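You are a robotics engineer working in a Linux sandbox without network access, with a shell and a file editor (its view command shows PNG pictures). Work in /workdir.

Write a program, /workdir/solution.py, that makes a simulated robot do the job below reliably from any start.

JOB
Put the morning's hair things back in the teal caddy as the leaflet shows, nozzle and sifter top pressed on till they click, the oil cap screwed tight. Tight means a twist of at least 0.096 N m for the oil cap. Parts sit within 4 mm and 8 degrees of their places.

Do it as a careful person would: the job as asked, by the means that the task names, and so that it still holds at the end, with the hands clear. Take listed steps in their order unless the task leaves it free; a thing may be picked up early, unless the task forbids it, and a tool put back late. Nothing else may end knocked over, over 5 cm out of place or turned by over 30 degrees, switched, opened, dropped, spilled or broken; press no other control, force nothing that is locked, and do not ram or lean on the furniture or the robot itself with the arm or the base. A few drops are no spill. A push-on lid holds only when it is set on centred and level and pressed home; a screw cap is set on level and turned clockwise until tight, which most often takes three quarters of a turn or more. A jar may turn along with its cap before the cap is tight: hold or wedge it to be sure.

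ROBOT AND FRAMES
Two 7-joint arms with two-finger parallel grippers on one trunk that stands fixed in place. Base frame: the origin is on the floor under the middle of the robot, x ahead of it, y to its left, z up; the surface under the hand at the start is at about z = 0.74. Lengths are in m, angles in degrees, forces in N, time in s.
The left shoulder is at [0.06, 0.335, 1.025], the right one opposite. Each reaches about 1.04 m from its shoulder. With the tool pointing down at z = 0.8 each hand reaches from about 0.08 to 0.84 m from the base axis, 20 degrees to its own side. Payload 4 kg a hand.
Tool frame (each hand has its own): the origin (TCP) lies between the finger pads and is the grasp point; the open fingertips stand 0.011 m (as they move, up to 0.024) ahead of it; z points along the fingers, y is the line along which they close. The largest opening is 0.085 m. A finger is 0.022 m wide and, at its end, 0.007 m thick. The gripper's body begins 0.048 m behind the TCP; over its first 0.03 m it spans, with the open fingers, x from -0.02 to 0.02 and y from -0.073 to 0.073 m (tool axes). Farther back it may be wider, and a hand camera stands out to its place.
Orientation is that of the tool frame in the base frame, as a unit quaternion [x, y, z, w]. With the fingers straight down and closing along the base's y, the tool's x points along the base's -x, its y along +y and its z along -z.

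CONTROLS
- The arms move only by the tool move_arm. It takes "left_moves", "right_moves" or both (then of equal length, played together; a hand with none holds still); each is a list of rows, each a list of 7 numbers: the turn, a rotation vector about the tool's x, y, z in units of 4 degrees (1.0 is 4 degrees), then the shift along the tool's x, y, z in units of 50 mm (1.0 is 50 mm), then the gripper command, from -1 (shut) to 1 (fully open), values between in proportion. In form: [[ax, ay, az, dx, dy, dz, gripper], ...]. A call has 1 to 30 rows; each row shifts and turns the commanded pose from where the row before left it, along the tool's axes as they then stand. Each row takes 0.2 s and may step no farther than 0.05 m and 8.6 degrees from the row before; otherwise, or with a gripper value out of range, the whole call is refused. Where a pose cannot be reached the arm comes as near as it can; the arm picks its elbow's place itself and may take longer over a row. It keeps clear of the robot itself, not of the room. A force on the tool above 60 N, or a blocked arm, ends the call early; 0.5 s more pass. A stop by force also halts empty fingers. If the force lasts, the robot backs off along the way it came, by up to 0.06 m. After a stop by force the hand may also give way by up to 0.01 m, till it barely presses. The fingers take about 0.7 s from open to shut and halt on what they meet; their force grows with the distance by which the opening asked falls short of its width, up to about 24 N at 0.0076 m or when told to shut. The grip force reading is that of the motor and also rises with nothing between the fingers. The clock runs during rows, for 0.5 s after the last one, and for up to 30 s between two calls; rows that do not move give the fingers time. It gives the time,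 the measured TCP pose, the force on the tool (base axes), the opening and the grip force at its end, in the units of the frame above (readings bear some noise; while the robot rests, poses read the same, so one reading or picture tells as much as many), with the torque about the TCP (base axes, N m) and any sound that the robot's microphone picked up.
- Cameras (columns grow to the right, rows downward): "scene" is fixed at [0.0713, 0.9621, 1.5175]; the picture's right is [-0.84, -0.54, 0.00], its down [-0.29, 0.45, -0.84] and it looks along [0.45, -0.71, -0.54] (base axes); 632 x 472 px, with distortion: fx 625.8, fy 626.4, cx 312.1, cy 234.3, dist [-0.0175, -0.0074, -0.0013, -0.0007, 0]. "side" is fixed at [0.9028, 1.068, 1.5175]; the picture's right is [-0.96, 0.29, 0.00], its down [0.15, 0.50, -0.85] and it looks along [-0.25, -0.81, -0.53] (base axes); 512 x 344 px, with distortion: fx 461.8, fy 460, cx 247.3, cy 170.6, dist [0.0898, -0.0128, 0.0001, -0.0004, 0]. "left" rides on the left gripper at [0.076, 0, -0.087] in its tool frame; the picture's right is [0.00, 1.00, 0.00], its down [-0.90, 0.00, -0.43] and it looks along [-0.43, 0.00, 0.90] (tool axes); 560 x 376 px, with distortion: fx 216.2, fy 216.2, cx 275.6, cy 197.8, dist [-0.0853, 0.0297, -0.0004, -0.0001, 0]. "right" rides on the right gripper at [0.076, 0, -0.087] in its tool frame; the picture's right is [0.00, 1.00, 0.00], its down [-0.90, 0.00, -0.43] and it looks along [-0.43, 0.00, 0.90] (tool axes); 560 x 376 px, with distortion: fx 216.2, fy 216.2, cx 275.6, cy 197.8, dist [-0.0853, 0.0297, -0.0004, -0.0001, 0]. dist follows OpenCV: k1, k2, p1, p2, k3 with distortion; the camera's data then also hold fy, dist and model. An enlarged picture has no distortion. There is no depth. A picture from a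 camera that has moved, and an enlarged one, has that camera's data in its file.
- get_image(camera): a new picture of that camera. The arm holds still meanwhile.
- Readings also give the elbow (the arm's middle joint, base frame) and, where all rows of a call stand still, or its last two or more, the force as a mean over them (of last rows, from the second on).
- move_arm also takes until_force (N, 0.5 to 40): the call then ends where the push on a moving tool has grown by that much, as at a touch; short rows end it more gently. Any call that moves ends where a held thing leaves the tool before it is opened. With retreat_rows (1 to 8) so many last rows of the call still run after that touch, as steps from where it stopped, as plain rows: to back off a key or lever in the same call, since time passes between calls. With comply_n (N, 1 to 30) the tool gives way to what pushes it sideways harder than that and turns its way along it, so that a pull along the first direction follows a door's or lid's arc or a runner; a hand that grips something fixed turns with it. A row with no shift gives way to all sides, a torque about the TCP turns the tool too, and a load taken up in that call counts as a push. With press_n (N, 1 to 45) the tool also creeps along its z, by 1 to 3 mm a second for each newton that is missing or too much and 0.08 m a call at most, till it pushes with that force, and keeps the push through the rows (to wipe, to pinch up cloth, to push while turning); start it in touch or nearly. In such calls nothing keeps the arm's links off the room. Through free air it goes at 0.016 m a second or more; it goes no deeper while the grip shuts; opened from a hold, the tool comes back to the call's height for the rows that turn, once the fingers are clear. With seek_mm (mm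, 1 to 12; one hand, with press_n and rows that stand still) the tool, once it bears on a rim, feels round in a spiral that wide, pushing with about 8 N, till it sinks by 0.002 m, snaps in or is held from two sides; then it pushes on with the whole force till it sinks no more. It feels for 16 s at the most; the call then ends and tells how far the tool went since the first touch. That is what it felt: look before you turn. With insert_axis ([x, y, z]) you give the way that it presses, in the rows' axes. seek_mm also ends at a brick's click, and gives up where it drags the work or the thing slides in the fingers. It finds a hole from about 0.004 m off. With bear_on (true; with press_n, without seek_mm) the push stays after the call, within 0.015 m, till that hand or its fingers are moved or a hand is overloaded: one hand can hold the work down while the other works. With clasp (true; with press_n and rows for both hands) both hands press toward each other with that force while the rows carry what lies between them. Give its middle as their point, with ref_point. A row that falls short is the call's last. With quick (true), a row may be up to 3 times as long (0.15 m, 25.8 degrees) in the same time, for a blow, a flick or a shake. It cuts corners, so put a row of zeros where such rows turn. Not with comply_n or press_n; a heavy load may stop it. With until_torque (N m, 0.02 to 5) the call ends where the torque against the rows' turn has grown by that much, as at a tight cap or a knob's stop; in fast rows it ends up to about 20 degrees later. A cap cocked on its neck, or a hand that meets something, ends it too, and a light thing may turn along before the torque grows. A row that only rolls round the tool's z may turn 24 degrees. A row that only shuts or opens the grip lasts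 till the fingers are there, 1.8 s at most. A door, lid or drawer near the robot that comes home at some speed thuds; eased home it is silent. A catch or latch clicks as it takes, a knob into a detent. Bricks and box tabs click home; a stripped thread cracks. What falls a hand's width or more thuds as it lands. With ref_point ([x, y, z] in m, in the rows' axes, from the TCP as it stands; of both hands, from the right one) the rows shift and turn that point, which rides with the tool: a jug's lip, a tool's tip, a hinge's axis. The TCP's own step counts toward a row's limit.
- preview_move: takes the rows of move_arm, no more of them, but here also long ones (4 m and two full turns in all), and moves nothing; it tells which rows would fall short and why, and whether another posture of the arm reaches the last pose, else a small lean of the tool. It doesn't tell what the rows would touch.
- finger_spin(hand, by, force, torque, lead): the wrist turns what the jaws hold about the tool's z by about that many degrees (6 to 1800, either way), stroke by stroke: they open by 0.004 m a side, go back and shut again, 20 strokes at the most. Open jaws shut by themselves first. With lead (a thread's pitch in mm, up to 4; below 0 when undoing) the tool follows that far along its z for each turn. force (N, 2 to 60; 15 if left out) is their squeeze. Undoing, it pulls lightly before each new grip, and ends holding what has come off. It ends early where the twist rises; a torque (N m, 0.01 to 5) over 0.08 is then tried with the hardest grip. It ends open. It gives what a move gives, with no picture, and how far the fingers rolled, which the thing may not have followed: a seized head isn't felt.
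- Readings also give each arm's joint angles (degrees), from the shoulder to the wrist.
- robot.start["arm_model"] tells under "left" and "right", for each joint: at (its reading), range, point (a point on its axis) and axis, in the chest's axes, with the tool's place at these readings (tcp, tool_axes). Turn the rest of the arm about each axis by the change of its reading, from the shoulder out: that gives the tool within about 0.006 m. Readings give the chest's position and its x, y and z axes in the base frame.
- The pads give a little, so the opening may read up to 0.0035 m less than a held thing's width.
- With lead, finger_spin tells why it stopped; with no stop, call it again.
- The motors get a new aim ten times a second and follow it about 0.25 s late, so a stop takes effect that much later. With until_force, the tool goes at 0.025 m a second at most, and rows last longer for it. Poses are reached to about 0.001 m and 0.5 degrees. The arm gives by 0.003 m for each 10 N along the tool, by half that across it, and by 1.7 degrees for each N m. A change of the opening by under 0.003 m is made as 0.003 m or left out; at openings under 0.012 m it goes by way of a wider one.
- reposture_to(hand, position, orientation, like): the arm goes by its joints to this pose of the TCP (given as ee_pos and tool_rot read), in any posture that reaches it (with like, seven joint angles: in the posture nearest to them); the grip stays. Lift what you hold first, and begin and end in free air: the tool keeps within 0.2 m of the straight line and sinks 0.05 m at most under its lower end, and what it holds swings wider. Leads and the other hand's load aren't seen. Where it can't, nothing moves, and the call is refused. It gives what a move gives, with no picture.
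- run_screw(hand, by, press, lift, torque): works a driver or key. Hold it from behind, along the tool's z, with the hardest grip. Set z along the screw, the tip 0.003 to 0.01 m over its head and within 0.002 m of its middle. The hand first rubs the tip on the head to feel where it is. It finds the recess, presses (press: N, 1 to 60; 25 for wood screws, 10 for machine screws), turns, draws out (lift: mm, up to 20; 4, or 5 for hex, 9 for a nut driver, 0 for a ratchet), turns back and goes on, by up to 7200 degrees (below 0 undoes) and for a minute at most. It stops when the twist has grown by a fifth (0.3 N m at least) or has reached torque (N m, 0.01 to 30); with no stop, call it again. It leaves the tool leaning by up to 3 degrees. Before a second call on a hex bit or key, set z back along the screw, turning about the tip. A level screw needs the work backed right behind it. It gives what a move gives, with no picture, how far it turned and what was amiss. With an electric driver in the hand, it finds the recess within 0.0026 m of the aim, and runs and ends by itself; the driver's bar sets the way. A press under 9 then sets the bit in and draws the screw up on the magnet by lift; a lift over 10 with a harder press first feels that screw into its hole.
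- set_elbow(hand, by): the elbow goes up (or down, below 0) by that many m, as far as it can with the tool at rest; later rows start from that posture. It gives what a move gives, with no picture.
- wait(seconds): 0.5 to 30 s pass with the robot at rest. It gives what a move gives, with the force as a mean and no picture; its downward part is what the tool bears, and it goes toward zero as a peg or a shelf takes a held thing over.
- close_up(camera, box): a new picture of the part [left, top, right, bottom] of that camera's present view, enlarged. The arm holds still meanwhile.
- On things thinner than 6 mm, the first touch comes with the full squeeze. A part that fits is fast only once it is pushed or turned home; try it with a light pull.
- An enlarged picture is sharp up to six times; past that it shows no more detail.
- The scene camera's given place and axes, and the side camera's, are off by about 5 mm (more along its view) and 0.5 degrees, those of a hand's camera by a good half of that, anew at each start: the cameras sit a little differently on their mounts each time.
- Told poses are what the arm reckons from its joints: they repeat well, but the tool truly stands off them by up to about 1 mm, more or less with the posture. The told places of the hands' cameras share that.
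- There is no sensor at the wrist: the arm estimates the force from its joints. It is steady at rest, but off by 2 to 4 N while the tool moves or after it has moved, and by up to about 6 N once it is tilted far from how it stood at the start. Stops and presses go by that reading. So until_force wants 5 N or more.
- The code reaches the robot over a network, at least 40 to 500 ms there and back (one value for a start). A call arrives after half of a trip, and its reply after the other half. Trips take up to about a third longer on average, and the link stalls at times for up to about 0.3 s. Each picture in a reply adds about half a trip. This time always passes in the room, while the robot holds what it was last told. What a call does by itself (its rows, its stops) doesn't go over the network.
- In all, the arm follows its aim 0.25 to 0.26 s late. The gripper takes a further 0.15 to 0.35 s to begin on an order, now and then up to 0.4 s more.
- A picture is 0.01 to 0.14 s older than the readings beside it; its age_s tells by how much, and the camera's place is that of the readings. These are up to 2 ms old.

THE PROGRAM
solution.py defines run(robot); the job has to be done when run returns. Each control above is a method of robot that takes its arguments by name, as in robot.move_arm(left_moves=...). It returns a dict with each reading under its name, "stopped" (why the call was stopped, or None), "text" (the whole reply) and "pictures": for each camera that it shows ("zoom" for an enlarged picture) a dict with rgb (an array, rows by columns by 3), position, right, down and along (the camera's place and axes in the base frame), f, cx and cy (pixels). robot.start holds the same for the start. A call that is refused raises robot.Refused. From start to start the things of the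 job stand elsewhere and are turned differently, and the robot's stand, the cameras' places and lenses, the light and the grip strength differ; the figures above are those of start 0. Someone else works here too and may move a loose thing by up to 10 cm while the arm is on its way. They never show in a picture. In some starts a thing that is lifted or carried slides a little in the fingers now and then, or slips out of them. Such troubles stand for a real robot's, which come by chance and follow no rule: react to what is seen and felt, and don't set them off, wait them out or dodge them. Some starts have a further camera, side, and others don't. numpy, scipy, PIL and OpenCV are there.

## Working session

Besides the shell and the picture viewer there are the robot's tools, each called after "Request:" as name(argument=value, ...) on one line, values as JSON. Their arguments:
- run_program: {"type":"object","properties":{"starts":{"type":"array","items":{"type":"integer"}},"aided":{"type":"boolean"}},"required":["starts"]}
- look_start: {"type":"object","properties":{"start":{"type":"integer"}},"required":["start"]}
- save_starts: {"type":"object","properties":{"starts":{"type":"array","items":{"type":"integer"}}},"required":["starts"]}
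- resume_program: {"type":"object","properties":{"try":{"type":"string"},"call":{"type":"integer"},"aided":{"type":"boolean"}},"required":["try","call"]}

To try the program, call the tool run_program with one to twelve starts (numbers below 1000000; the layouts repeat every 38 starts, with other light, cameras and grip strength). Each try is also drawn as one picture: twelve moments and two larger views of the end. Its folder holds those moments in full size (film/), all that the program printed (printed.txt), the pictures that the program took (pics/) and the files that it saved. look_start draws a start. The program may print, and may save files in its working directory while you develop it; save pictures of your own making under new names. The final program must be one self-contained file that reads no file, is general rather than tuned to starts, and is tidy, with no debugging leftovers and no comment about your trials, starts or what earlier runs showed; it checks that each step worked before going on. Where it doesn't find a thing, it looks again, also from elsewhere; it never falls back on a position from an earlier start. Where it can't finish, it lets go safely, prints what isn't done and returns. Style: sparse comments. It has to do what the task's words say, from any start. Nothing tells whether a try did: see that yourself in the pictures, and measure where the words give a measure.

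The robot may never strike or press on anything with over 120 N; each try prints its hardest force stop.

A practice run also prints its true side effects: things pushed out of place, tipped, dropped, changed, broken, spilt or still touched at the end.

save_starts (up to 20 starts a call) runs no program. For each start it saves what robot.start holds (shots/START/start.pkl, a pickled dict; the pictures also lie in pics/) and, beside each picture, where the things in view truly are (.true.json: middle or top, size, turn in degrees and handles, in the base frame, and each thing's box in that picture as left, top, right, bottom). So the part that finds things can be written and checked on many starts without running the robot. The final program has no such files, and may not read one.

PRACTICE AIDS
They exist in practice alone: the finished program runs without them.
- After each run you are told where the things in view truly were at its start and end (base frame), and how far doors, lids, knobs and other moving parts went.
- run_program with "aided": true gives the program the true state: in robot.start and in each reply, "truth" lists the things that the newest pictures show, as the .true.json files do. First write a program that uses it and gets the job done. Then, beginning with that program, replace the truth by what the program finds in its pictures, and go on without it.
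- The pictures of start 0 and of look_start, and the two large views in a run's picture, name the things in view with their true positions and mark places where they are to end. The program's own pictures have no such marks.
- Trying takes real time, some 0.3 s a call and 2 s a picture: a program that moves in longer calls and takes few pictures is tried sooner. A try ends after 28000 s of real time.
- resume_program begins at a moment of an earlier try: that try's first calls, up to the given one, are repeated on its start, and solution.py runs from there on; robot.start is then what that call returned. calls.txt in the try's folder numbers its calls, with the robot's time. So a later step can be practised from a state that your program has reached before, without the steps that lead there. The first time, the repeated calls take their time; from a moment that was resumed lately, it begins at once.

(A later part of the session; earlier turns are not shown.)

```bash
cd /workdir && cat src/b_vision.py
```

```text
# ---------------------------------------------------------------- vision

class Camera:
    def __init__(self):
        self.mount = np.eye(4)
        self.white = None


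class View:
    """One picture. The spheres are those of the robot, whose part of the picture is left out."""

    def __init__(self, picture, camera, spheres):
        self.camera, self.rgb = camera, picture['rgb']
        self.told = from_axes([picture[key] for key in ('right', 'down', 'along')], picture['position'])
        self.focal = np.array([picture['f'], picture.get('fy', picture['f'])])
        self.principal = np.array([picture['cx'], picture['cy']])
        self.dist = picture.get('dist')
        self.size = np.array(self.rgb.shape[1::-1])
        self.smooth = cv2.GaussianBlur(np.log(self.rgb.astype(np.float32) + 25), (0, 0), 0.8)
        self.clear = self.beside(*spheres)
        self.masks = {}
        if camera.white is None:
            x, y = grid(np.arange(350, 800, 15), np.arange(-450, 450, 15))
            table = self.project(np.c_[x, y, np.full(len(x), TABLE)])
            seen = self.at(self.rgb, table[self.shows(table)]).astype(float) + 1
            camera.white = np.median(seen / seen.mean(1, keepdims=True), 0)

    @property
    def pose(self):
        return self.told @ self.camera.mount

    @property
    def eye(self):
        return self.pose[:3, 3]

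    def project(self, points):
        T = self.pose
        local = (points - T[:3, 3]) @ T[:3, :3]
        u = local[..., :2] / np.maximum(local[..., 2:], 1)
        if self.dist is not None:
            k1, k2, p1, p2 = self.dist[:4]
            x, y = u[..., :1], u[..., 1:]
            r2 = np.minimum(x * x + y * y, 3)
            u = u * (1 + k1 * r2 + k2 * r2 * r2) + np.concatenate(
                [2 * p1 * x * y + p2 * (r2 + 2 * x * x), p1 * (r2 + 2 * y * y) + 2 * p2 * x * y], -1)
        return u * self.focal + self.principal

    def rays(self, pixels):
        u = (np.reshape(pixels, (-1, 2)) - self.principal) / self.focal
        if self.dist is not None:
            u = cv2.undistortPoints(u[:, None], np.eye(3), np.array(self.dist, float))[:, 0]
        rays = np.c_[u, np.ones(len(u))] @ self.pose[:3, :3].T
        return rays / norm(rays, axis=1, keepdims=True)

    def scale(self, point):
        """Pixels per millimetre at a point."""
        return self.focal[0] / max((point - self.eye) @ self.pose[:3, Z], 1)

    def beside(self, centres, radii):
        v, u = np.mgrid[2:self.size[1]:4, 2:self.size[0]:4]
        offsets, radii = centres - self.eye, radii + 2.5
        far = norm(offsets, axis=1)
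        keep = far > radii + 15
        limit = np.sqrt(far[keep] ** 2 - radii[keep] ** 2)
        hit = (self.rays(np.dstack([u, v])) @ offsets[keep].T > limit).any(1).reshape(u.shape)
        return cv2.resize(hit.astype(np.float32), tuple(self.size)) < 0.3

    def at(self, image, pixels):
        u = np.clip(np.round(pixels), 0, self.size - 1).astype(int)
        return image[u[..., 1], u[..., 0]]

    def shows(self, pixels):
        return ((pixels > 3) & (pixels < self.size - 4)).all(-1) & self.at(self.clear, pixels)

    def mask(self, colour, filled=True):
        if (colour, filled) not in self.masks:
            balanced = cv2.GaussianBlur(self.rgb / np.float32(255 * self.camera.white), (0, 0), 0.5)
            hue, saturation, value = cv2.split(cv2.cvtColor(balanced, cv2.COLOR_RGB2HSV))
            mask = np.uint8(np.any([(hue > low) & (hue < high) & (saturation > least) & (value > 0.12)
                                    for low, high, least in np.reshape(colour, (-1, 3))], 0))
            if filled:
                borders = cv2.findContours(mask, cv2.RETR_EXTERNAL, cv2.CHAIN_APPROX_SIMPLE)[0]
                cv2.drawContours(mask, borders, -1, 1, -1)
            self.masks[colour, filled] = mask
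        return self.masks[colour, filled]

    def hides(self, thing, T, points):
        """Which of the points lie behind the thing when it is at T."""
        eye = apply(inv(T), [self.eye])[0]
        rays = apply(inv(T), points) - eye
        lengths = norm(rays, axis=1, keepdims=True)
        hidden = norm(np.cross(rays / lengths, thing.middle[:3, 3] - eye), axis=1) < thing.radius
        if hidden.any():
            triangles = thing.points[thing.faces] - eye
            triangles = triangles[np.sum(thing.normals * triangles[:, 0], 1) < -1e-3]
            rays = np.float32(rays * (1 - 0.8 / lengths))[hidden].T
            a, b, c = np.float32(inv(triangles.swapaxes(1, 2))).swapaxes(0, 1) @ rays
            hidden[hidden] = ((a > 1e-4) & (b > 1e-4) & (c > -1e-4) & (a + b + c > 1)).any(0)
        return hidden

    def visible(self, points, things):
        seen = self.shows(self.project(points))
        for thing, T in things:
            seen[seen] = ~self.hides(thing, T, points[seen])
        return seen

    def outline(self, thing, T, others=()):
        """Points of the thing along its visible edges, their pixels, and the edges' normals there."""
        corners = apply(T, thing.points)
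        facing = np.sum(thing.normals @ T[:3, :3].T * (corners[thing.faces[:, 0]] - self.eye), 1) < 0
        a, b = facing[thing.sides.T]
        edges = thing.edges[(a != b) | (thing.creased & a)]
        pixels = self.project(corners)
        course = pixels[edges[:, 1]] - pixels[edges[:, 0]]
        lengths = norm(course, axis=1).clip(1e-6, 1500)
        total = np.cumsum(lengths)
        spots = np.arange(0.5, total[-1], np.clip(total[-1] / 600, 1.5, 8))
        k = np.searchsorted(total, spots)
        share = ((total[k] - spots) / lengths[k])[:, None]
        points = thing.points[edges[k, 0]] * share + thing.points[edges[k, 1]] * (1 - share)
        seen = self.visible(apply(T, points), [(thing, T), *others])
        points, course = points[seen], course[k[seen]]
        return points, self.project(apply(T, points)), course[:, ::-1] * [1, -1] / norm(course, axis=1, keepdims=True)

    def contrast(self, pixels, normals, reach, step):
        """Offsets along the normals, and how sharply the picture changes at each."""
        offsets = step * np.arange(-np.ceil(reach / step) - 1, np.ceil(reach / step) + 2)
        levels = 0
        for aside in (-1.5, 0, 1.5):
            line = (pixels + aside * normals[:, ::-1] * [1, -1])[:, None] + offsets[:, None] * normals[:, None]
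            levels = levels + cv2.remap(self.smooth, np.float32(line), None, cv2.INTER_CUBIC,
                                        borderMode=cv2.BORDER_REPLICATE) / 3
        return offsets[1:-1], norm(levels[:, 2:] - levels[:, :-2], axis=2) / (2 * step)

    def nearest_edge(self, pixels, normals, reach):
        offsets, contrast = self.contrast(pixels, normals, reach + 0.5, 0.5)
        before, here, after = contrast[:, :-2], contrast[:, 1:-1], contrast[:, 2:]
        peak = (here > before) & (here >= after) & (here > 0.02)
        best = np.argmax(peak * np.minimum(here, 0.12) * np.exp(-2 * (offsets[1:-1] / reach) ** 2), 1)
        pick = np.arange(len(pixels)), best
        bend = np.minimum(before[pick] - 2 * here[pick] + after[pick], -1e-9)
        return offsets[best + 1] + 0.25 * (before[pick] - after[pick]) / bend, peak[pick]


def edge_match(views, thing, T, others=(), slack=0.35):
    """The share of the thing's edges that the pictures show where they belong."""
    found = []
    for view in views:
        _, pixels, normals = view.outline(thing, T, others)
        if len(pixels) > 8:
            reach = max(1.0, slack * view.scale(T[:3, 3]))
            offset, peak = view.nearest_edge(pixels, normals, reach + 1)
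            found.append(np.mean(peak & (np.abs(offset) < reach)))
    return np.mean(found) if found else 0


def fit(views, thing, T, spread, axes=None, others=()):
    """Move the thing from T onto the edges in the pictures.

    spread: how far off T may be, along and about the given axes (the thing's own if left out).
    """
    axes = T @ thing.middle if axes is None else axes
    spread, rng, x = np.array(spread, float), np.random.default_rng(0), np.zeros(6)

    def moved(x):
        return axes @ pose(x[..., 3:] * spread[3:], x[..., :3] * spread[:3]) @ inv(axes) @ T

    for search, reach in (1, 0), (0.4, 0), (0, 3), (0, 2), (0, 1.5):
        terms = []
        for view in views:
            points, pixels, normals = view.outline(thing, moved(x), others)
            if len(points) > 8:
                nudged = view.project(apply(moved(x + 0.01 * np.eye(6)), points))
                terms.append((view, pixels, normals, np.sum((nudged - pixels) * normals, 2).T / 0.01))
        if not terms:
            break
        x = x + (search_step(terms, x, search, rng) if search else refine_step(terms, x, reach, axes[:3, 3]))
    return moved(x)


def search_step(terms, x, search, rng):
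    """Try many small moves and close in on those that put the most edges on contrast."""
    tables = []
    for view, pixels, normals, slope in terms:
        every = slice(None, None, 1 + len(pixels) // 200)
        reach = np.clip(3 * search * np.percentile(norm(slope, axis=1), 90), 4, 150)
        offsets, contrast = view.contrast(pixels[every], normals[every], reach, 1)
        strength = contrast / (contrast + 0.05)
        tables.append((strength - gaussian_filter1d(strength, 5), slope[every], len(offsets) // 2))
    trials = search * rng.normal(size=(3000, 6))
    for blur in (1 / 25, 1 / 40, 0, 0):
        score = -0.004 * np.sum((x + trials) ** 2, 1)
        for strength, slope, middle in tables:
            index = np.clip(trials @ slope.T + middle + 0.5, 0, 2 * middle).astype(int)
            strength = gaussian_filter1d(strength, max(0.6, blur * middle))
            score += strength[np.arange(len(slope)), index].mean(1) / len(tables)
        best = trials[np.argsort(-score)[:25]]
        trials = np.vstack([best, np.repeat(best, 40, 0) + search * max(3 * blur, 0.04) * rng.normal(size=(1000, 6))])
    return best[0]


def refine_step(terms, x, reach, place):
    slopes, misses, shares = [], [], []
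    for view, pixels, normals, slope in terms:
        noise = max(0.5, 0.15 * view.scale(place))
        offset, found = view.nearest_edge(pixels, normals, 2 * reach * noise)
        slopes.append(slope[found] / noise)
        misses.append(offset[found] / noise)
        shares.append(np.full(found.sum(), min(1, 40 / len(pixels))))
    slope, miss, share = np.vstack(slopes), np.hstack(misses), np.hstack(shares)
    step = np.zeros(6)
    for _ in range(6):
        weight = share / (1 + ((miss - slope @ step) / (0.6 * reach)) ** 2)
        step = np.linalg.solve(slope.T * weight @ slope + np.eye(6), slope.T @ (weight * miss) - x)
    return step


def evidence(view, thing, T):
    """How well a picture agrees with the thing being at T, and how much that picture counts."""
    hulls = [view.project(apply(T, part.points)) for part in thing.parts]
    low, high = np.vstack(hulls).min(0), np.vstack(hulls).max(0)
    if (high < 0).any() or (low > view.size).any() or (high - low > 3 * view.size).any():
        return 0, 0
    scale = view.scale(T[:3, 3])
    rim = int(np.clip(6 * scale, 3, 20))
    corner = np.floor(low).astype(int) - rim
    drawn = np.zeros(np.ceil(high - corner + rim).astype(int)[::-1], np.uint8)
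    for k in np.argsort([-norm((T @ part.box[0])[:3, 3] - view.eye) for part in thing.parts]):
        cv2.fillConvexPoly(drawn, cv2.convexHull(np.int32(8 * (hulls[k] - corner))), 1 + (k >= thing.plain), shift=3)
    around = (cv2.dilate(np.uint8(drawn == 1), np.ones((2 * rim + 1,) * 2, np.uint8)) > 0) & (drawn == 0)
    (u0, v0), (u1, v1) = np.maximum(corner, 0), np.minimum(corner + drawn.shape[::-1], view.size)
    window, part = np.s_[v0:v1, u0:u1], np.s_[v0 - corner[1]:v1 - corner[1], u0 - corner[0]:u1 - corner[0]]
    inside, around = view.clear[window] & (drawn[part] == 1), view.clear[window] & around[part]
    shown = inside.sum() / (np.sum(drawn == 1) + 1)
    if shown < 0.3 or not around.any():
        return 0, 0
    weight = shown ** 2 * min(scale, 1.5)
    if thing.colour is None:
        return 1.5 * edge_match([view], thing, T, slack=1.0) - 0.3, weight
    mask = view.mask(thing.colour)[window]
    return mask[inside].mean() - mask[around].mean(), weight


def support(views, thing, T):
    scores, weights = np.transpose([evidence(view, thing, T) for view in views])
    return scores @ weights / (weights.sum() + 0.15)


def blobs(view, thing):
    """Pixels at which the middle of the thing's coloured part may be."""
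    _, _, stats, centres = cv2.connectedComponentsWithStats(view.mask(thing.colour))
    size = np.ptp(thing.tinted, axis=0).max()
    for area, centre in zip(stats[1:, 4], centres[1:]):
        ray = view.rays(centre)[0]
        if area > 12 and ray[Z] < -0.2:
            scale = view.scale(view.eye + ray * (TABLE + 20 - view.eye[Z]) / ray[Z])
            if 0.04 < area / (size * scale) ** 2 < 2:
                yield centre


def mouths(views, thing):
    """Places where the bright rim of an open mouth shows, for a thing that has no colour."""
    x, y = np.meshgrid(np.arange(250, 920, 1.5), np.arange(-600, 600, 1.5))
    plane = np.dstack([x, y, np.full_like(x, TABLE + thing.height)])
    radius = 1.5 * np.hypot(*np.mgrid[-14:15, -14:15])
    template = np.float32(np.exp(-((radius - 15.2) / 2.5) ** 2))
    template = (template - template[radius < 21].mean()) * (radius < 21)
    for view in views:
        pixels = view.project(plane)
        flat = cv2.remap(view.smooth.mean(2), np.float32(pixels), None, cv2.INTER_LINEAR)
        match = cv2.matchTemplate(np.pad(flat, 14), np.float32(template), cv2.TM_CCOEFF_NORMED) * view.shows(pixels)
        for _ in range(3):
            row, column = np.unravel_index(match.argmax(), match.shape)
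            yield pose(at=plane[row, column] - [0, 0, thing.height])
            cv2.circle(match, (int(column), int(row)), 15, 0, -1)


def guesses(views, thing):
    if thing.colour is None:
        yield from mouths(views, thing)
        return
    for view in views:
        for pixel in blobs(view, thing):
            ray = view.rays(pixel)[0]
            for rests in thing.rests:
                spots = apply(rests, [(thing.tinted.min(0) + thing.tinted.max(0)) / 2])[:, 0]
                poses = pose(at=view.eye + np.outer((spots[:, Z] - view.eye[Z]) / ray[Z], ray) - spots) @ rests
                if on_table(poses[0]):
                    score, k = max((evidence(view, thing, T)[0], k) for k, T in enumerate(poses))
                    if score > 0.15:
                        yield poses[k]


def on_table(T):
    return 200 < T[X, 3] < 980 and abs(T[Y, 3]) < 700


def climb(views, thing, T, steps=(6, 3, 1.5)):
    """Slide and turn a guess on the table while the pictures agree with it better."""
    score = support(views, thing, T)
    turns = thing.step or abs(T[Z, Z]) < 0.9
    for step in steps:
        moves = [along(axis, way * step) for axis in (X, Y) for way in (-1, 1)]
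        moves += [about(Z, way * step * 60 / max(thing.radius, 30)) for way in (-1, 1) if turns]
        for move in moves * 2:
            for _ in range(4):
                centre = pose(at=(T @ thing.middle)[:3, 3])
                trial = centre @ move @ inv(centre) @ T
                better = support(views, thing, trial)
                if better <= score:
                    break
                score, T = better, trial
    return score, T


def spot(views, thing, allowed=on_table):
    """The thing's likeliest pose on the table, and the support for it."""
    def odds(found):
        score, T = found
        unusual = np.abs(T[Z, :3] - thing.rests[0][0, Z, :3]).max() > 0.5
        return score - 0.12 * unusual - max(0, abs(T[Y, 3]) - 470) / 400

    ranked = sorted(((support(views, thing, T), T) for T in guesses(views, thing) if allowed(T)), key=odds, reverse=True)
    distinct = []
    for score, T in ranked:
        if score > 0.5 * ranked[0][0] and all(
                norm(T[:3, 3] - other[:3, 3]) > 25 or apart(T, other)[1] > 45 for other in distinct):
            distinct.append(T)
    return max((climb(views, thing, T) for T in distinct[:4]), key=odds, default=(0, None))
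```

```bash
cd /workdir && cat src/c_arm.py src/d_things.py
```

```text
# ---------------------------------------------------------------- arms

def fingertip(opening):
    """How far the fingertips stand ahead of the TCP."""
    return 24 - 57.15 + np.sqrt(57.15 ** 2 - (opening / 2 - 6) ** 2)


def hand_spheres(opening):
    """Rows of x, y, z and radius in the tool frame."""
    half, tip = opening / 2, fingertip(opening)
    side = [(x, half + 3.5, tip - back, 3.5) for x in (-7.5, 0, 7.5) for back in (3.5, 11, 18.5, 26, 33.5)]
    side += [(x, half + y, tip, 0) for x in (-11, 11) for y in (0, 7)]
    side += [(x, half + 7, tip - back, 6.5) for x in (-4.5, 4.5) for back in (21, 32)]
    side += [(x, y, z, 11) for x in (-9, 9) for y, z in (
        (half + 6, tip - 47), (half + 22, tip - 47), (half / 2 + 38, tip / 2 - 56), (half / 2 + 14, tip / 2 - 54),
        (56, -70), (52, -88), (20, -60))]
    side += [(60, 22, -148, 30)]
    body = [(0, 0, z, r) for z, r in ((-90, 42), (-135, 46), (-180, 48), (-225, 48), (-270, 48))]
    body += [(-41, 0, -93, 19), (-41, 0, -110, 19), (82, 0, -97, 22), (55, 0, -104, 16)]
    return np.vstack([side, np.multiply(side, [1, -1, 1, 1]), body])


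class Arm:
    def __init__(self, robot, name):
        self.robot, self.name = robot, name
        start, model = robot.start, robot.start['arm_model'][name]
        chest = from_axes(start['chest axes'], start['chest position'])
        self.zero = np.array(model['at'])
        self.pivots = apply(chest, 1000 * np.array(model['point']))
        self.axes = np.array(model['axis']) @ chest[:3, :3].T
        self.axes /= norm(self.axes, axis=1, keepdims=True)
        self.cross = np.cross(np.eye(3), self.axes[:, None])
        self.tool = chest @ from_axes(model['tool_axes'], model['tcp'])
        self.shoulder, self.wrist = self.pivots[1], apply(inv(self.tool), self.pivots)[5]
        self.side = np.sign(self.shoulder[Y])
        self.read(start)
        self.aim, self.asked, self.held = self.pose, 85, None

    def read(self, reply):
        name = self.name
        turn = Rotation.from_quat(reply[name + '_tool_rot']).as_rotvec(degrees=True)
        self.pose = pose(turn, 1000 * np.array(reply[name + '_ee_pos']))
        self.joints = np.array(reply[name + '_joint angles'])
        self.opening, self.squeeze = 1000 * reply[name + '_opening'], reply[name + '_gripper_force']
        self.force, self.torque = np.array(reply[name + '_force']), np.array(reply[name + '_wrist_torque'])
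        self.stopped, self.heard = reply.get('stopped'), str(reply.get('heard', ''))

    def forward(self, joints):
        """The tool's pose, a point on each joint's axis, and the axes."""
        turn = np.radians(joints - self.zero)[..., None, None]
        links = np.zeros(turn.shape[:-2] + (4, 4))
        links[..., :3, :3] = R = np.eye(3) + np.sin(turn) * self.cross + (1 - np.cos(turn)) * (self.cross @ self.cross)
        links[..., :3, 3], links[..., 3, 3] = self.pivots - (R @ self.pivots[..., None])[..., 0], 1
        for k in range(1, 7):
            links[..., k, :, :] = links[..., k - 1, :, :] @ links[..., k, :, :]
        R = links[..., :3, :3]
        return (links[..., 6, :, :] @ self.tool, (R @ self.pivots[..., None])[..., 0] + links[..., :3, 3],
                (R @ self.axes[..., None])[..., 0])

    def newton(self, joints, goals, free, columns):
        """One step of the free joints toward the goals, and the error before it."""
        tools, pivots, axes = self.forward(joints)
        offset = (goals - tools)[..., :3, 3] / 300
        twist = np.cross(tools[..., :3, columns], goals[..., :3, columns], axis=-2).sum(-1) / min(len(columns), 2)
        moves = np.cross(axes, tools[..., None, :3, 3] - pivots) / 300
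        if len(columns) == 1:
            axes = axes - axes @ tools[..., :3, Z, None] * tools[..., None, :3, Z]
        slope = np.concatenate([moves, axes], -1) * np.array(free)[:, None]
        error = np.concatenate([offset, twist], -1)
        step = slope @ np.linalg.solve(slope.swapaxes(-1, -2) @ slope + 1e-4 * np.eye(6), error[..., None])
        step = np.degrees(step[..., 0])
        return joints + step / np.maximum(1, np.abs(step).max(-1, keepdims=True) / 20), norm(error, axis=-1)

    def natural(self, goals):
        """Joint angles with the elbow on top; NaN where there are none."""
        reach = apply(goals, [self.wrist])[..., 0, :] - self.shoulder
        joints = np.tile([0., 40, 0, 70, 0, 70, 0], reach.shape[:-1] + (1,))
        joints[..., 0] = np.degrees(np.arctan2(reach[..., Y], reach[..., X])) * self.axes[0, Z]
        for _ in range(14):
            joints, error = self.newton(joints, goals, (1, 1, 0, 1, 1, 1, 0), [Z])
        tools, _, axes = self.forward(joints)
        now, then = tools[..., :3, X], goals[..., :3, X]
        joints[..., 6] = np.degrees(np.arctan2(np.sum(np.cross(now, then) * axes[..., 6, :], -1), np.sum(now * then, -1)))
        found = (error < 2e-3) & (np.sum(tools[..., :3, Z] * goals[..., :3, Z], -1) > 0)
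        return np.where(found[..., None], joints, np.nan)

    def follow(self, tools):
        """The joint angles that the arm is expected to take along a path."""
        joints, path = self.joints, []
        for tool in tools:
            for _ in range(3):
                joints = self.newton(joints, tool, (1,) * 7, [X, Y, Z])[0]
            path.append(joints)

    @staticmethod
    def strain(joints):
        """A cost that grows near the joints' limits and near a straight elbow or wrist."""
        low, high = np.array([[-130, -60, -140, 16, -140, 14, -163], [130, 110, 140, 139, 140, 112, 163]])
        margin = np.minimum(joints - low, high - joints)
        cost = np.sum((np.maximum(0, 1 - margin / [30, 20, 30, 20, 40, 20, 40]) * 2.5) ** 2, -1)
        return np.where((margin > 0).all(-1), cost, np.inf)

    def spheres(self, joints=None, opening=None, tools=None, load=True):
        """Centres and radii that cover the arm, the hand and what it holds."""
        modelled, pivots, _ = self.forward(self.joints if joints is None else joints)
        if tools is None:
            tools = self.pose if joints is None else modelled
        hand = hand_spheres(self.opening if opening is None else opening)
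        if self.held and load:
            skin = apply(self.held.local, self.held.skin)
            hand = np.vstack([hand, np.c_[skin, np.zeros(len(skin))]])
        share = np.linspace(0, 1, 7)[:, None]
        links = [pivots[..., [a], :] * (1 - share) + pivots[..., [b], :] * share for a, b in ((1, 3), (3, 5))]
        return np.concatenate([apply(tools, hand[:, :3]), *links], -2), np.r_[hand[:, 3], np.full(14, 55)]

    def send(self, steps, **options):
        command = self.asked / 42.5 - 1
        rows = [[*map(float, turn_of(step) / 4), *map(float, step[:3, 3] / 50), float(command)] for step in steps]
        self.read(self.robot.move_arm(**{self.name + '_moves': rows}, **options))

    def move(self, tools, stride=45, **options):
        """Pass through the poses. The robot keeps its own commanded pose, which aim keeps track of."""
        path = [self.aim]
        for tool in tools:
            distance, angle = apart(path[-1], tool)
            count = 1 + int(max(distance / stride, angle / 8.4))
            path += list(blend(path[-1], tool, np.arange(1, count + 1) / count))
        steps = inv(path[:-1]) @ path[1:]
        for k in range(0, len(steps), 30):
            self.send(steps[k:k + 30], **options)
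            if self.stopped:
                break
        self.aim = self.pose if self.stopped else blend(path[-1], self.pose, 0.4)
        self.check_hold()

    def go(self, tool, within=2.0, stride=25):
        """Move straight to a pose through free air."""
        for _ in range(3):
            distance, angle = apart(self.pose, tool)
            if distance < within and angle < within / 2.5 + 0.2:
                return
            self.move([tool], stride)
            if self.stopped:
                break
        distance, angle = apart(self.pose, tool)
        if distance > 3 or angle > 2:
            raise Trouble(f'the {self.name} hand did not get where it was sent')

    def feel(self, tool, force=8, stride=10):
        """Move straight toward a pose until something is touched; returns how far short it ended."""
        self.move([tool], stride, until_force=force)
        return apart(self.pose, tool)[0]

    def press(self, force, seek):
        """Press straight down, feeling round for the way in."""
        self.send([np.eye(4)] * 10, press_n=force, seek_mm=seek, insert_axis=[*map(float, -self.pose[Z, :3])])
        self.aim = self.pose

    def grip(self, opening):
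        self.asked = np.clip(opening, 0, 85)
        self.send([np.eye(4)])

    def rest(self):
        self.read(self.robot.wait(seconds=0.5))

    def raise_elbow(self):
        self.read(self.robot.set_elbow(hand=self.name, by=0.15))

    def let_go(self):
        thing, self.held = self.held, None
        thing.ride_on(None)

    def check_hold(self):
        if self.held and (self.opening < self.width - 4.5 or 'left the' in str(self.stopped)):
            thing, self.held.lost = self.held, True
            self.let_go()
            raise Trouble(f'the {thing.name} slipped out of the fingers')


# ---------------------------------------------------------------- the things

class Grips:
    """Tool poses in a thing's frame: turned about its axis by spin, and by pitch about the closing line.

    The axis passes between the pads at the given height, inset from the fingertips.
    """

    def __init__(self, width, back, spin, pitch, height, inset, cost):
        self.width, self.back, self.spin, self.pitch, self.cost = width, back, spin, pitch, cost
        self.poses = along(Z, height) @ about(Z, spin) @ about(Y, 180 + pitch) @ along(Z, inset - fingertip(width))


class Item(Thing):
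    """A thing that goes in the caddy.

    seat: where its foot ends on its parent; depth: how far it travels from first contact; symmetry: the
    least turn that leaves it as the leaflet shows. top and side: the grip's width, the least height of
    the pads (top) or their height (side), and the spins that suit.
    """

    def __init__(self, name, parts, colour, parent, seat, depth, top, side, symmetry=15, joint=None, **more):
        super().__init__(name, parts, colour, **more)
        self.parent, self.offset, self.depth, self.symmetry = parent, pose(at=seat), depth, symmetry
        self.placed, self.facing_known = False, symmetry < 360 or colour is not None
        self.clicks, self.screws = joint == 'click', joint == 'screw'
        width, low, spins = top
        inset = min(15, (self.height - low) / 2 - 3)
        spin, pitch = grid(spins, np.arange(-32, 33, 8))
        rise = inset * np.cos(np.radians(pitch)) + 11 * np.abs(np.sin(np.radians(pitch)))
        back, cost = self.height - low + 25, (pitch / 9) ** 2
        self.top = Grips(width, back, spin, pitch, low + rise, inset, cost)
        self.under = Grips(width, 50, spin, 180 + pitch, min(low + 6, 16) - rise, inset, cost)
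        width, height, spins = side
        spin, way, lean, inset = grid(spins, (-90, 90), (-20, -10, 0, 10, 20), (14, 9, 6, 3.5, 1.5))
        self.side = Grips(width, 65, spin, way + lean, height, inset, (lean / 9) ** 2 + 12 / inset)
        self.skin = np.vstack([apply(centre, [(x, y, z) for z in np.linspace(-c, c, int(c / 7) + 2) for x, y in (
            (a, 0), (0, b), (-a, 0), (0, -b), *[(i * (a - 0.3 * r), j * (b - 0.3 * r)) for i in (-1, 1) for j in (-1, 1)])])
            for centre, (a, b, c), r in (part.box for part in self.parts)])

    @property
    def seat(self):
        return self.parent.pose @ self.offset

    def grips_at(self, T):
        return self.top if T[Z, Z] > 0.7 else self.under if T[Z, Z] < -0.7 else self.side


def catalogue():
    """The caddy, the wooden rest, and the items in the leaflet's order."""
    any_way, square = np.arange(0, 360, 15), np.arange(0, 360, 90)
    caddy = Thing('caddy', [block([(120, 70, 2), (120, 70, 13.5)], corner=2), well(-82, -30, 42, 20.5, 20.5),
                            well(0, -34, 34, 26.8), well(82, -30, 42, 21.8), well(-45, 42, 69, 8.8),
                            well(45, 42, 59, 11.8, 3.8, wall=5)], (140, 178, 0.12), step=180)
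    rest = Thing('wooden rest', [block([(50, 90, 0), (50, 90, 6)])], ((26, 42, 0.2), (208, 245, 0.2)), step=180)
    bottle = Item('oil bottle', [block([(19.7, 19.7, 0), (19.7, 19.7, 86)], corner=3),
                                 lathe([(10, 86), (10, 108), (6, 108), (6, 90)])], (8, 32, 0.45),
                  caddy, (-82, -30, 14), 28, (40, 56, square), (40, 24, square), 180, rests=('stand', 'back'), step=90)
    nozzle = Item('nozzle', [lathe([(5, 0), (6.2, 1.5), (6.2, 7), (10.2, 7), (10.2, 10), (6, 10), (6, 21), (1.9, 29)])],
                  (90, 138, 0.22), bottle, (0, 0, 101), 7, (12.5, 12, any_way), (20.4, -0.5, any_way),
                  joint='click', rests=('stand', 'nose'))
    cap = Item('oil cap', [lathe([(14.7, 0), (14.7, 42.5), (13.2, 44)])], (35, 58, 0.45),
               bottle, (0, 0, 96), 34, (29, 20, any_way), (29, 5, any_way), joint='screw', rests=('stand', 'back', 'head'))
    shaker = Item('powder shaker', [lathe([(21, 0), (21, 105), (17, 105), (17, 117), (13.4, 117), (13.4, 95)])], None,
                  caddy, (82, -30, 14), 28, (42, 74, any_way), (42, 40, any_way), 360, rests=('stand', 'back'))
    sifter = Item('sifter top', [lathe([(21, 0), (21, 18), (19, 20)])], (322, 355, 0.22),
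                  shaker, (0, 0, 105), 12, (42, 2.5, any_way), (42, 0, any_way), joint='click', rests=('stand', 'back', 'head'))
    jar = Item('hair band jar', [lathe([(27, 46), (27, 56.5), (25.5, 58)])], (177, 198, 0.35),
               caddy, (0, -34, 14), 20, (54, 40, any_way), (51, 20, any_way),
               vague=[lathe([(25.7, 0), (25.7, 46)])], rests=('stand', 'back', 'head'))
    brush = Item('hairbrush', [lathe([(6.5, 0), (8, 2), (8, 99)]), oval([(23, 37.5, -4), (23, 37.5, 8)], 132)],
                 (8, 30, 0.45), caddy, (-45, 42, 14), 55, (46, 117, (90, 270)), (16, 68, any_way), 360,
                 vague=[oval([(21, 35, -17), (19, 33, -4)], 132)], rests=('back', 'face'), step=360)
    comb = Item('comb', [block([(8, 3, 0), (11, 3, 3), (11, 3, 78)]), block([(5.7, 3, 78), (5.7, 3, 175)], x=-5.3)],
                (208, 245, 0.25), caddy, (45, 42, 14), 45, (6, 140, (0, 180)), (22, 62, (90, 270)), 360,
                vague=[block([(14.3, 2, 79), (14.3, 2, 174)], x=14.7)], rests=('back', 'face'), step=360)
    return caddy, rest, [bottle, nozzle, cap, shaker, sifter, jar, brush, comb]
```

```bash
cd /workdir && cat src/e_plan.py
```

```text
# ---------------------------------------------------------------- planning

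class Planner:
    """Knows what stands where, and chooses grips, viewpoints and paths that keep clear of it."""

    def __init__(self, arms):
        self.arms = arms
        self.caddy, self.board, self.items = catalogue()
        self.fence_in(740, -370, 2000)
        self.fences.append((pose(at=(700, 0, TABLE)), np.array([450, 900, 135]), 0))

    def fence_in(self, back, right, left):
        """Stand-ins for what surrounds the things: the leaning leaflet, the wall and the rollers."""
        self.back = back
        leaflet = pose((0, 20, 0), (back, 0, TABLE)) @ pose(at=(100, 0, 140))
        wall = min(right - 100, -470, self.arms[1].pose[Y, 3] - 110)
        self.fences = [(leaflet, np.array([100, 1500, 145]), 0),
                       (pose(at=(500, wall - 100, 1000)), np.array([1000, 100, 1000]), 0),
                       (pose(at=(700, left + 300, TABLE)), np.array([250, 300, 64]), 0)]

    def other(self, arm):
        return self.arms[arm is self.arms[0]]

    def ground(self, points):
        if self.board.local is None:
            return TABLE
        flat = np.concatenate([points[..., :2], np.full_like(points[..., 2:], TABLE)], -1)
        return TABLE + 6 * (box_distance(flat, self.board.boxes()[0]) < 6)

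    def room(self, arm, centres, radii, skip=()):
        """Each sphere's distance from the things and the other arm, and its height over the table."""
        boxes = self.fences + [box for thing in (self.caddy, *self.items) if thing.local is not None
                               and thing is not arm.held and thing not in skip for box in thing.boxes()]
        gap = np.min([box_distance(centres, box) for box in boxes], 0)
        if self.other(arm) not in skip:
            others, sizes = self.other(arm).spheres(load=False)
            squares = np.sum(centres ** 2, -1)[..., None] + np.sum(others ** 2, -1) - 2 * centres @ others.T
            gap = np.minimum(gap, np.min(np.sqrt(np.abs(squares)) - sizes * 1.3, -1))
        return gap - radii, centres[..., Z] - radii - self.ground(centres)

    def rate(self, arm, tools, opening=None, skip=(), load=True, cost=0):
        """Add the cost of each tool pose: infinite where it is out of reach or touches something."""
        cost = cost + np.zeros(len(tools))
        open_ = np.flatnonzero(np.isfinite(cost))
        if len(open_):
            joints = arm.natural(tools[open_])
            cost[open_] += arm.strain(joints)
            joints, open_ = joints[np.isfinite(cost[open_])], open_[np.isfinite(cost[open_])]
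        if len(open_):
            gap, height = (values.min(-1) for values in
                           self.room(arm, *arm.spheres(joints, opening, tools[open_], load), skip))
            cost[open_] += np.where((gap > 2) & (height > 1), (np.maximum(0, 25 - gap) / 7) ** 2, np.inf)
        return cost

    def rate_grips(self, arm, thing, tools, grips, lift, cost):
        """The cost of gripping at these poses, of backing off from them and of lifting straight up."""
        skip = thing, self.other(arm), None if thing.parent is self.caddy else thing.parent
        return np.max([self.rate(arm, poses, grips.width + 2 * PLAY, skip, False, cost) for poses in (
            tools, tools @ along(Z, -grips.back), along(Z, lift) @ tools)], 0)

    def rate_pick(self, arm, thing, T):
        grips = thing.grips_at(T)
        tools = T @ grips.poses
        steep = np.where(tools[:, Z, Z] < -0.78, grips.cost + (tools[:, Z, Y] / 0.1) ** 2, np.inf)
        return self.rate_grips(arm, thing, tools, grips, self.lift(thing, T), steep)

    def lift(self, thing, T):
        return 25 + thing.depth * (norm(T[:3, 3] - thing.seat[:3, 3]) < thing.depth + 10)

    def rate_place(self, arm, thing):
        """For each top grip, the cost of the best way to bring the thing to its seat."""
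        grips = thing.top
        cost = self.rate_grips(arm, thing, thing.seat @ grips.poses, grips, thing.depth + HOVER, grips.cost)
        alike = (grips.pitch[:, None] == grips.pitch) & ((grips.spin[:, None] - grips.spin) % thing.symmetry == 0)
        return np.where(alike, cost, np.inf).min(1)

    def choose_pick(self, thing, T, places=None):
        """The hand and grip that get the thing home most easily: at once, by a handover, or by setting it down."""
        places = places or {arm: self.rate_place(arm, thing) for arm in self.arms}
        grips, options = thing.grips_at(T), []
        for arm in self.arms:
            onward = places[arm] if grips is thing.top else places[self.other(arm)].min()
            cost = self.rate_pick(arm, thing, T) + np.minimum(onward if thing.facing_known else np.inf, DETOUR)
            cost += np.abs(np.nan_to_num(arm.natural(T @ grips.poses)[:, 6]) - arm.joints[6]) / 150
            options.append((cost.min() - arm.side * T[Y, 3] / 150, arm, cost.argmin()))
        cost, arm, k = min(options, key=lambda option: option[0])
        return cost, arm, grips, grips.poses[k]

    def choose_seat(self, arm, thing):
        """The turn on its seat with which the held thing is best brought home, or None."""
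        spins = np.arange(0, 360, thing.symmetry)
        tools = thing.seat @ about(Z, spins) @ inv(thing.local)
        cost = self.rate_grips(arm, thing, tools, thing.top, thing.depth + HOVER, 0)
        cost += np.abs(np.nan_to_num(arm.natural(tools)[:, 6]) - arm.joints[6]) / 100
        return spins[cost.argmin()] if np.isfinite(cost.min()) else None

    def choose_stand(self, arm, thing, rest):
        """Where and how turned to set the held thing down, so that it is easy to go on from there."""
        x, y = grid(np.arange(400, 640, 30), np.arange(-300, 360, 30))
        spots = pose(at=np.c_[x, y, np.zeros(len(x))])
        spots = spots[np.argsort(np.hypot(x - 470, y - np.clip(self.caddy.pose[Y, 3], -50, 100)))]
        places, options = {hand: self.rate_place(hand, thing) for hand in self.arms}, []
        for spin in np.arange(0, 360, 30):
            poses = spots @ about(Z, spin) @ rest
            skin = apply(poses, thing.skin)
            free = self.room(arm, skin, 0, [self.other(arm)])[0].min(1) > 30
            free &= box_distance(skin, self.board.boxes()[0]).min(1) > 20
            poses = poses[free & (skin[..., X].min(1) > 335)][:20]
            tools = poses @ inv(thing.local)
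            cost = self.rate_grips(arm, thing, tools, arm.grips, 25, np.arange(len(poses)) / 4)
            if np.isfinite(cost).any():
                T = poses[cost.argmin()]
                options.append((cost.min() + min(self.choose_pick(thing, T, places)[0], 3 * DETOUR), T))
        if not options:
            raise Trouble(f'there is no room to set the {thing.name} down')
        return min(options, key=lambda option: option[0])[1]

    def choose_handover(self, giver, thing):
        """The giver's pose and the taker's grip for passing the thing from a side grip to a top grip, or None."""
        taker, grips = self.other(giver), thing.top
        hand, holding = hand_spheres(grips.width + 2 * PLAY), hand_spheres(giver.opening)
        gaps = norm(apply(thing.local @ grips.poses, hand[:, :3])[:, :, None] - holding[:, :3], axis=-1)
        gaps = (gaps - hand[:, 3, None] - holding[:, 3]).min((1, 2))
        onward = self.rate_place(taker, thing) + np.where(gaps > 1, (np.maximum(0, 12 - gaps) / 3) ** 2, np.inf)
        tilt, heading, roll, y, z = grid((30, 50, 70, 90), (50, 90, 130), np.arange(0, 360, 20), (-90, 0, 90), (910, 1000))
        tools = (pose(at=np.c_[np.full(len(y), 450), y, z]) @ about(Z, -giver.side * heading)
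                 @ about(Y, 180 - tilt) @ about(Z, roll))
        own = self.rate(giver, tools, skip=[taker], cost=(z - 910) / 45)
        own = self.rate(giver, tools @ along(Z, -70), 85, [taker], False, own)
        options = []
        for k in np.argsort(onward)[:6]:
            takes = tools @ thing.local @ grips.poses[k]
            cost = own + onward[k]
            for back in (0, grips.back):
                cost = self.rate(taker, takes @ along(Z, -back), 85, [thing, giver], False, cost)
            options.append((cost.min(), tools[cost.argmin()], grips.poses[k]))
        cost, tool, grip = min(options, key=lambda option: option[0])
        return (tool, grip) if np.isfinite(cost) else None

    def choose_view(self, arm, point, distance, liking):
        """A tool pose from which the camera sees the point. liking: a cost from the rays and the joint angles."""
        spin, pitch, ahead, aside, farther = grid(np.arange(0, 360, 20), (-25, 0, 25), (2, 16), (-30, 0, 30), (1, 1.3, 1.7))
        tools = about(Z, spin) @ about(Y, 180 + pitch)
        rays = np.c_[-np.tan(np.radians(ahead)), np.tan(np.radians(aside)), np.ones(len(spin))]
        rays = (tools[:, :3, :3] @ rays[..., None])[..., 0] / norm(rays, axis=1, keepdims=True)
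        tools[:, :3, 3] = point - distance * farther[:, None] * rays - tools[:, :3, :3] @ arm.lens[:3, 3]
        joints = np.nan_to_num(arm.natural(tools))
        cost = liking(rays, joints) + 8 * (farther - 1) + np.abs(joints - arm.joints).max(1) / 100
        cost = self.rate(arm, tools, cost=cost + 10 * (tools[:, X, 3] < 300))
        return cost.min(), tools[cost.argmin()]

    def choose_arc(self, thing):
        """The hand, and its top grips in clockwise order, for the longest easy stroke about the thing's axis."""
        grips, options = thing.top, []
        for arm in self.arms:
            tools = thing.seat @ grips.poses
            cost, rolls = self.rate_grips(arm, thing, tools, grips, 0, grips.cost), arm.natural(tools)[:, 6]
            for pitch in np.unique(grips.pitch):
                ring = np.flatnonzero(grips.pitch == pitch)[::-1]
                for first, length in zip(*grid(range(len(ring)), range(3, 14))):
                    arc = np.take(ring, range(first, first + length), mode='wrap')
                    if np.abs(np.diff(rolls[arc])).max() < 60:
                        options.append((cost[arc].max() + 100 / length, arm, arc))
        cost, arm, arc = min(options, key=lambda option: option[0], default=(np.inf, None, None))
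        if np.isinf(cost):
            raise Trouble(f'neither hand can turn the {thing.name}')
        return arm, grips.poses[arc]

    def route(self, arm, goal):
        """Joint angles, row by row, for a way up, across and down to the goal."""
        def raised(tool, height, reach):
            tool = along(Z, max(0, height - tool[Z, 3])) @ tool
            wrist = apply(tool, [arm.wrist])[0] - arm.shoulder
            beyond = 1 - np.sqrt(max(reach ** 2 - wrist[Z] ** 2, 200 ** 2)) / norm(wrist[:2])
            return pose(at=-max(0, beyond) * wrist * [1, 1, 0]) @ tool

        distance, angle = apart(arm.aim, goal)
        near = distance < 130 and angle < 30
        level = max(arm.aim[Z, 3], goal[Z, 3], 0 if near or arm.held else 905)
        best = -np.inf, None
        for rise, reach in [(-400, 800)] * int(near) + [(r, 722) for r in (0, 30, 60, 100, 150)] + [
                (r, reach) for reach in (650, 560) for r in (0, 50, 100, 160, 220)]:
            stops = arm.natural(np.array([arm.aim, raised(arm.aim, level + rise, reach),
                                          raised(goal, level + rise, reach), goal]))
            stops[0] = np.where(np.isnan(stops[0]), arm.joints, stops[0])
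            if np.isnan(stops).any():
                continue
            for k, like in (0, arm.joints), (1, stops[0]), (2, stops[3]):
                stops[k, 6] = like[6] + wrap(stops[k, 6] - like[6])
            joints = self.sampled(arm, stops, 20, 5)
            tools = arm.forward(joints)[0]
            gap = np.minimum(*self.room(arm, *arm.spheres(joints, max(arm.opening, arm.asked))))
            gone = np.r_[0, np.cumsum(np.dot((1, 2), apart(tools[:-1], tools[1:])))][:, None]
            needed = np.minimum(np.minimum(gap[0] + gone / 4, gap[-1] + (gone[-1] - gone) / 4), 25) - 3
            if np.min(gap - needed) > best[0]:
                best = np.min(gap - needed), stops
            if best[0] > 0:
                break
        if best[0] < -14:
            raise Trouble(f'there is no clear way for the {arm.name} hand')
        return self.sampled(arm, best[1], 30 if arm.held else 42, 7.6)

    @staticmethod
    def sampled(arm, stops, stride, turn):
        """Evenly spaced postures from stop to stop."""
        path = [stops[:1]]
        for a, b in zip(stops, stops[1:]):
            shares = np.linspace(0, 1, 13)
            tools = arm.forward(a + np.outer(shares, b - a))[0]
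            distance, angle = apart(tools[:-1], tools[1:])
            gone = np.r_[0, np.cumsum(np.maximum(distance / stride, angle / turn))]
            marks = np.linspace(0, gone[-1], int(gone[-1] + 0.95) + 1)[1:]
            path.append(a + np.outer(np.interp(marks, gone, shares), b - a))
        return np.vstack(path)
```

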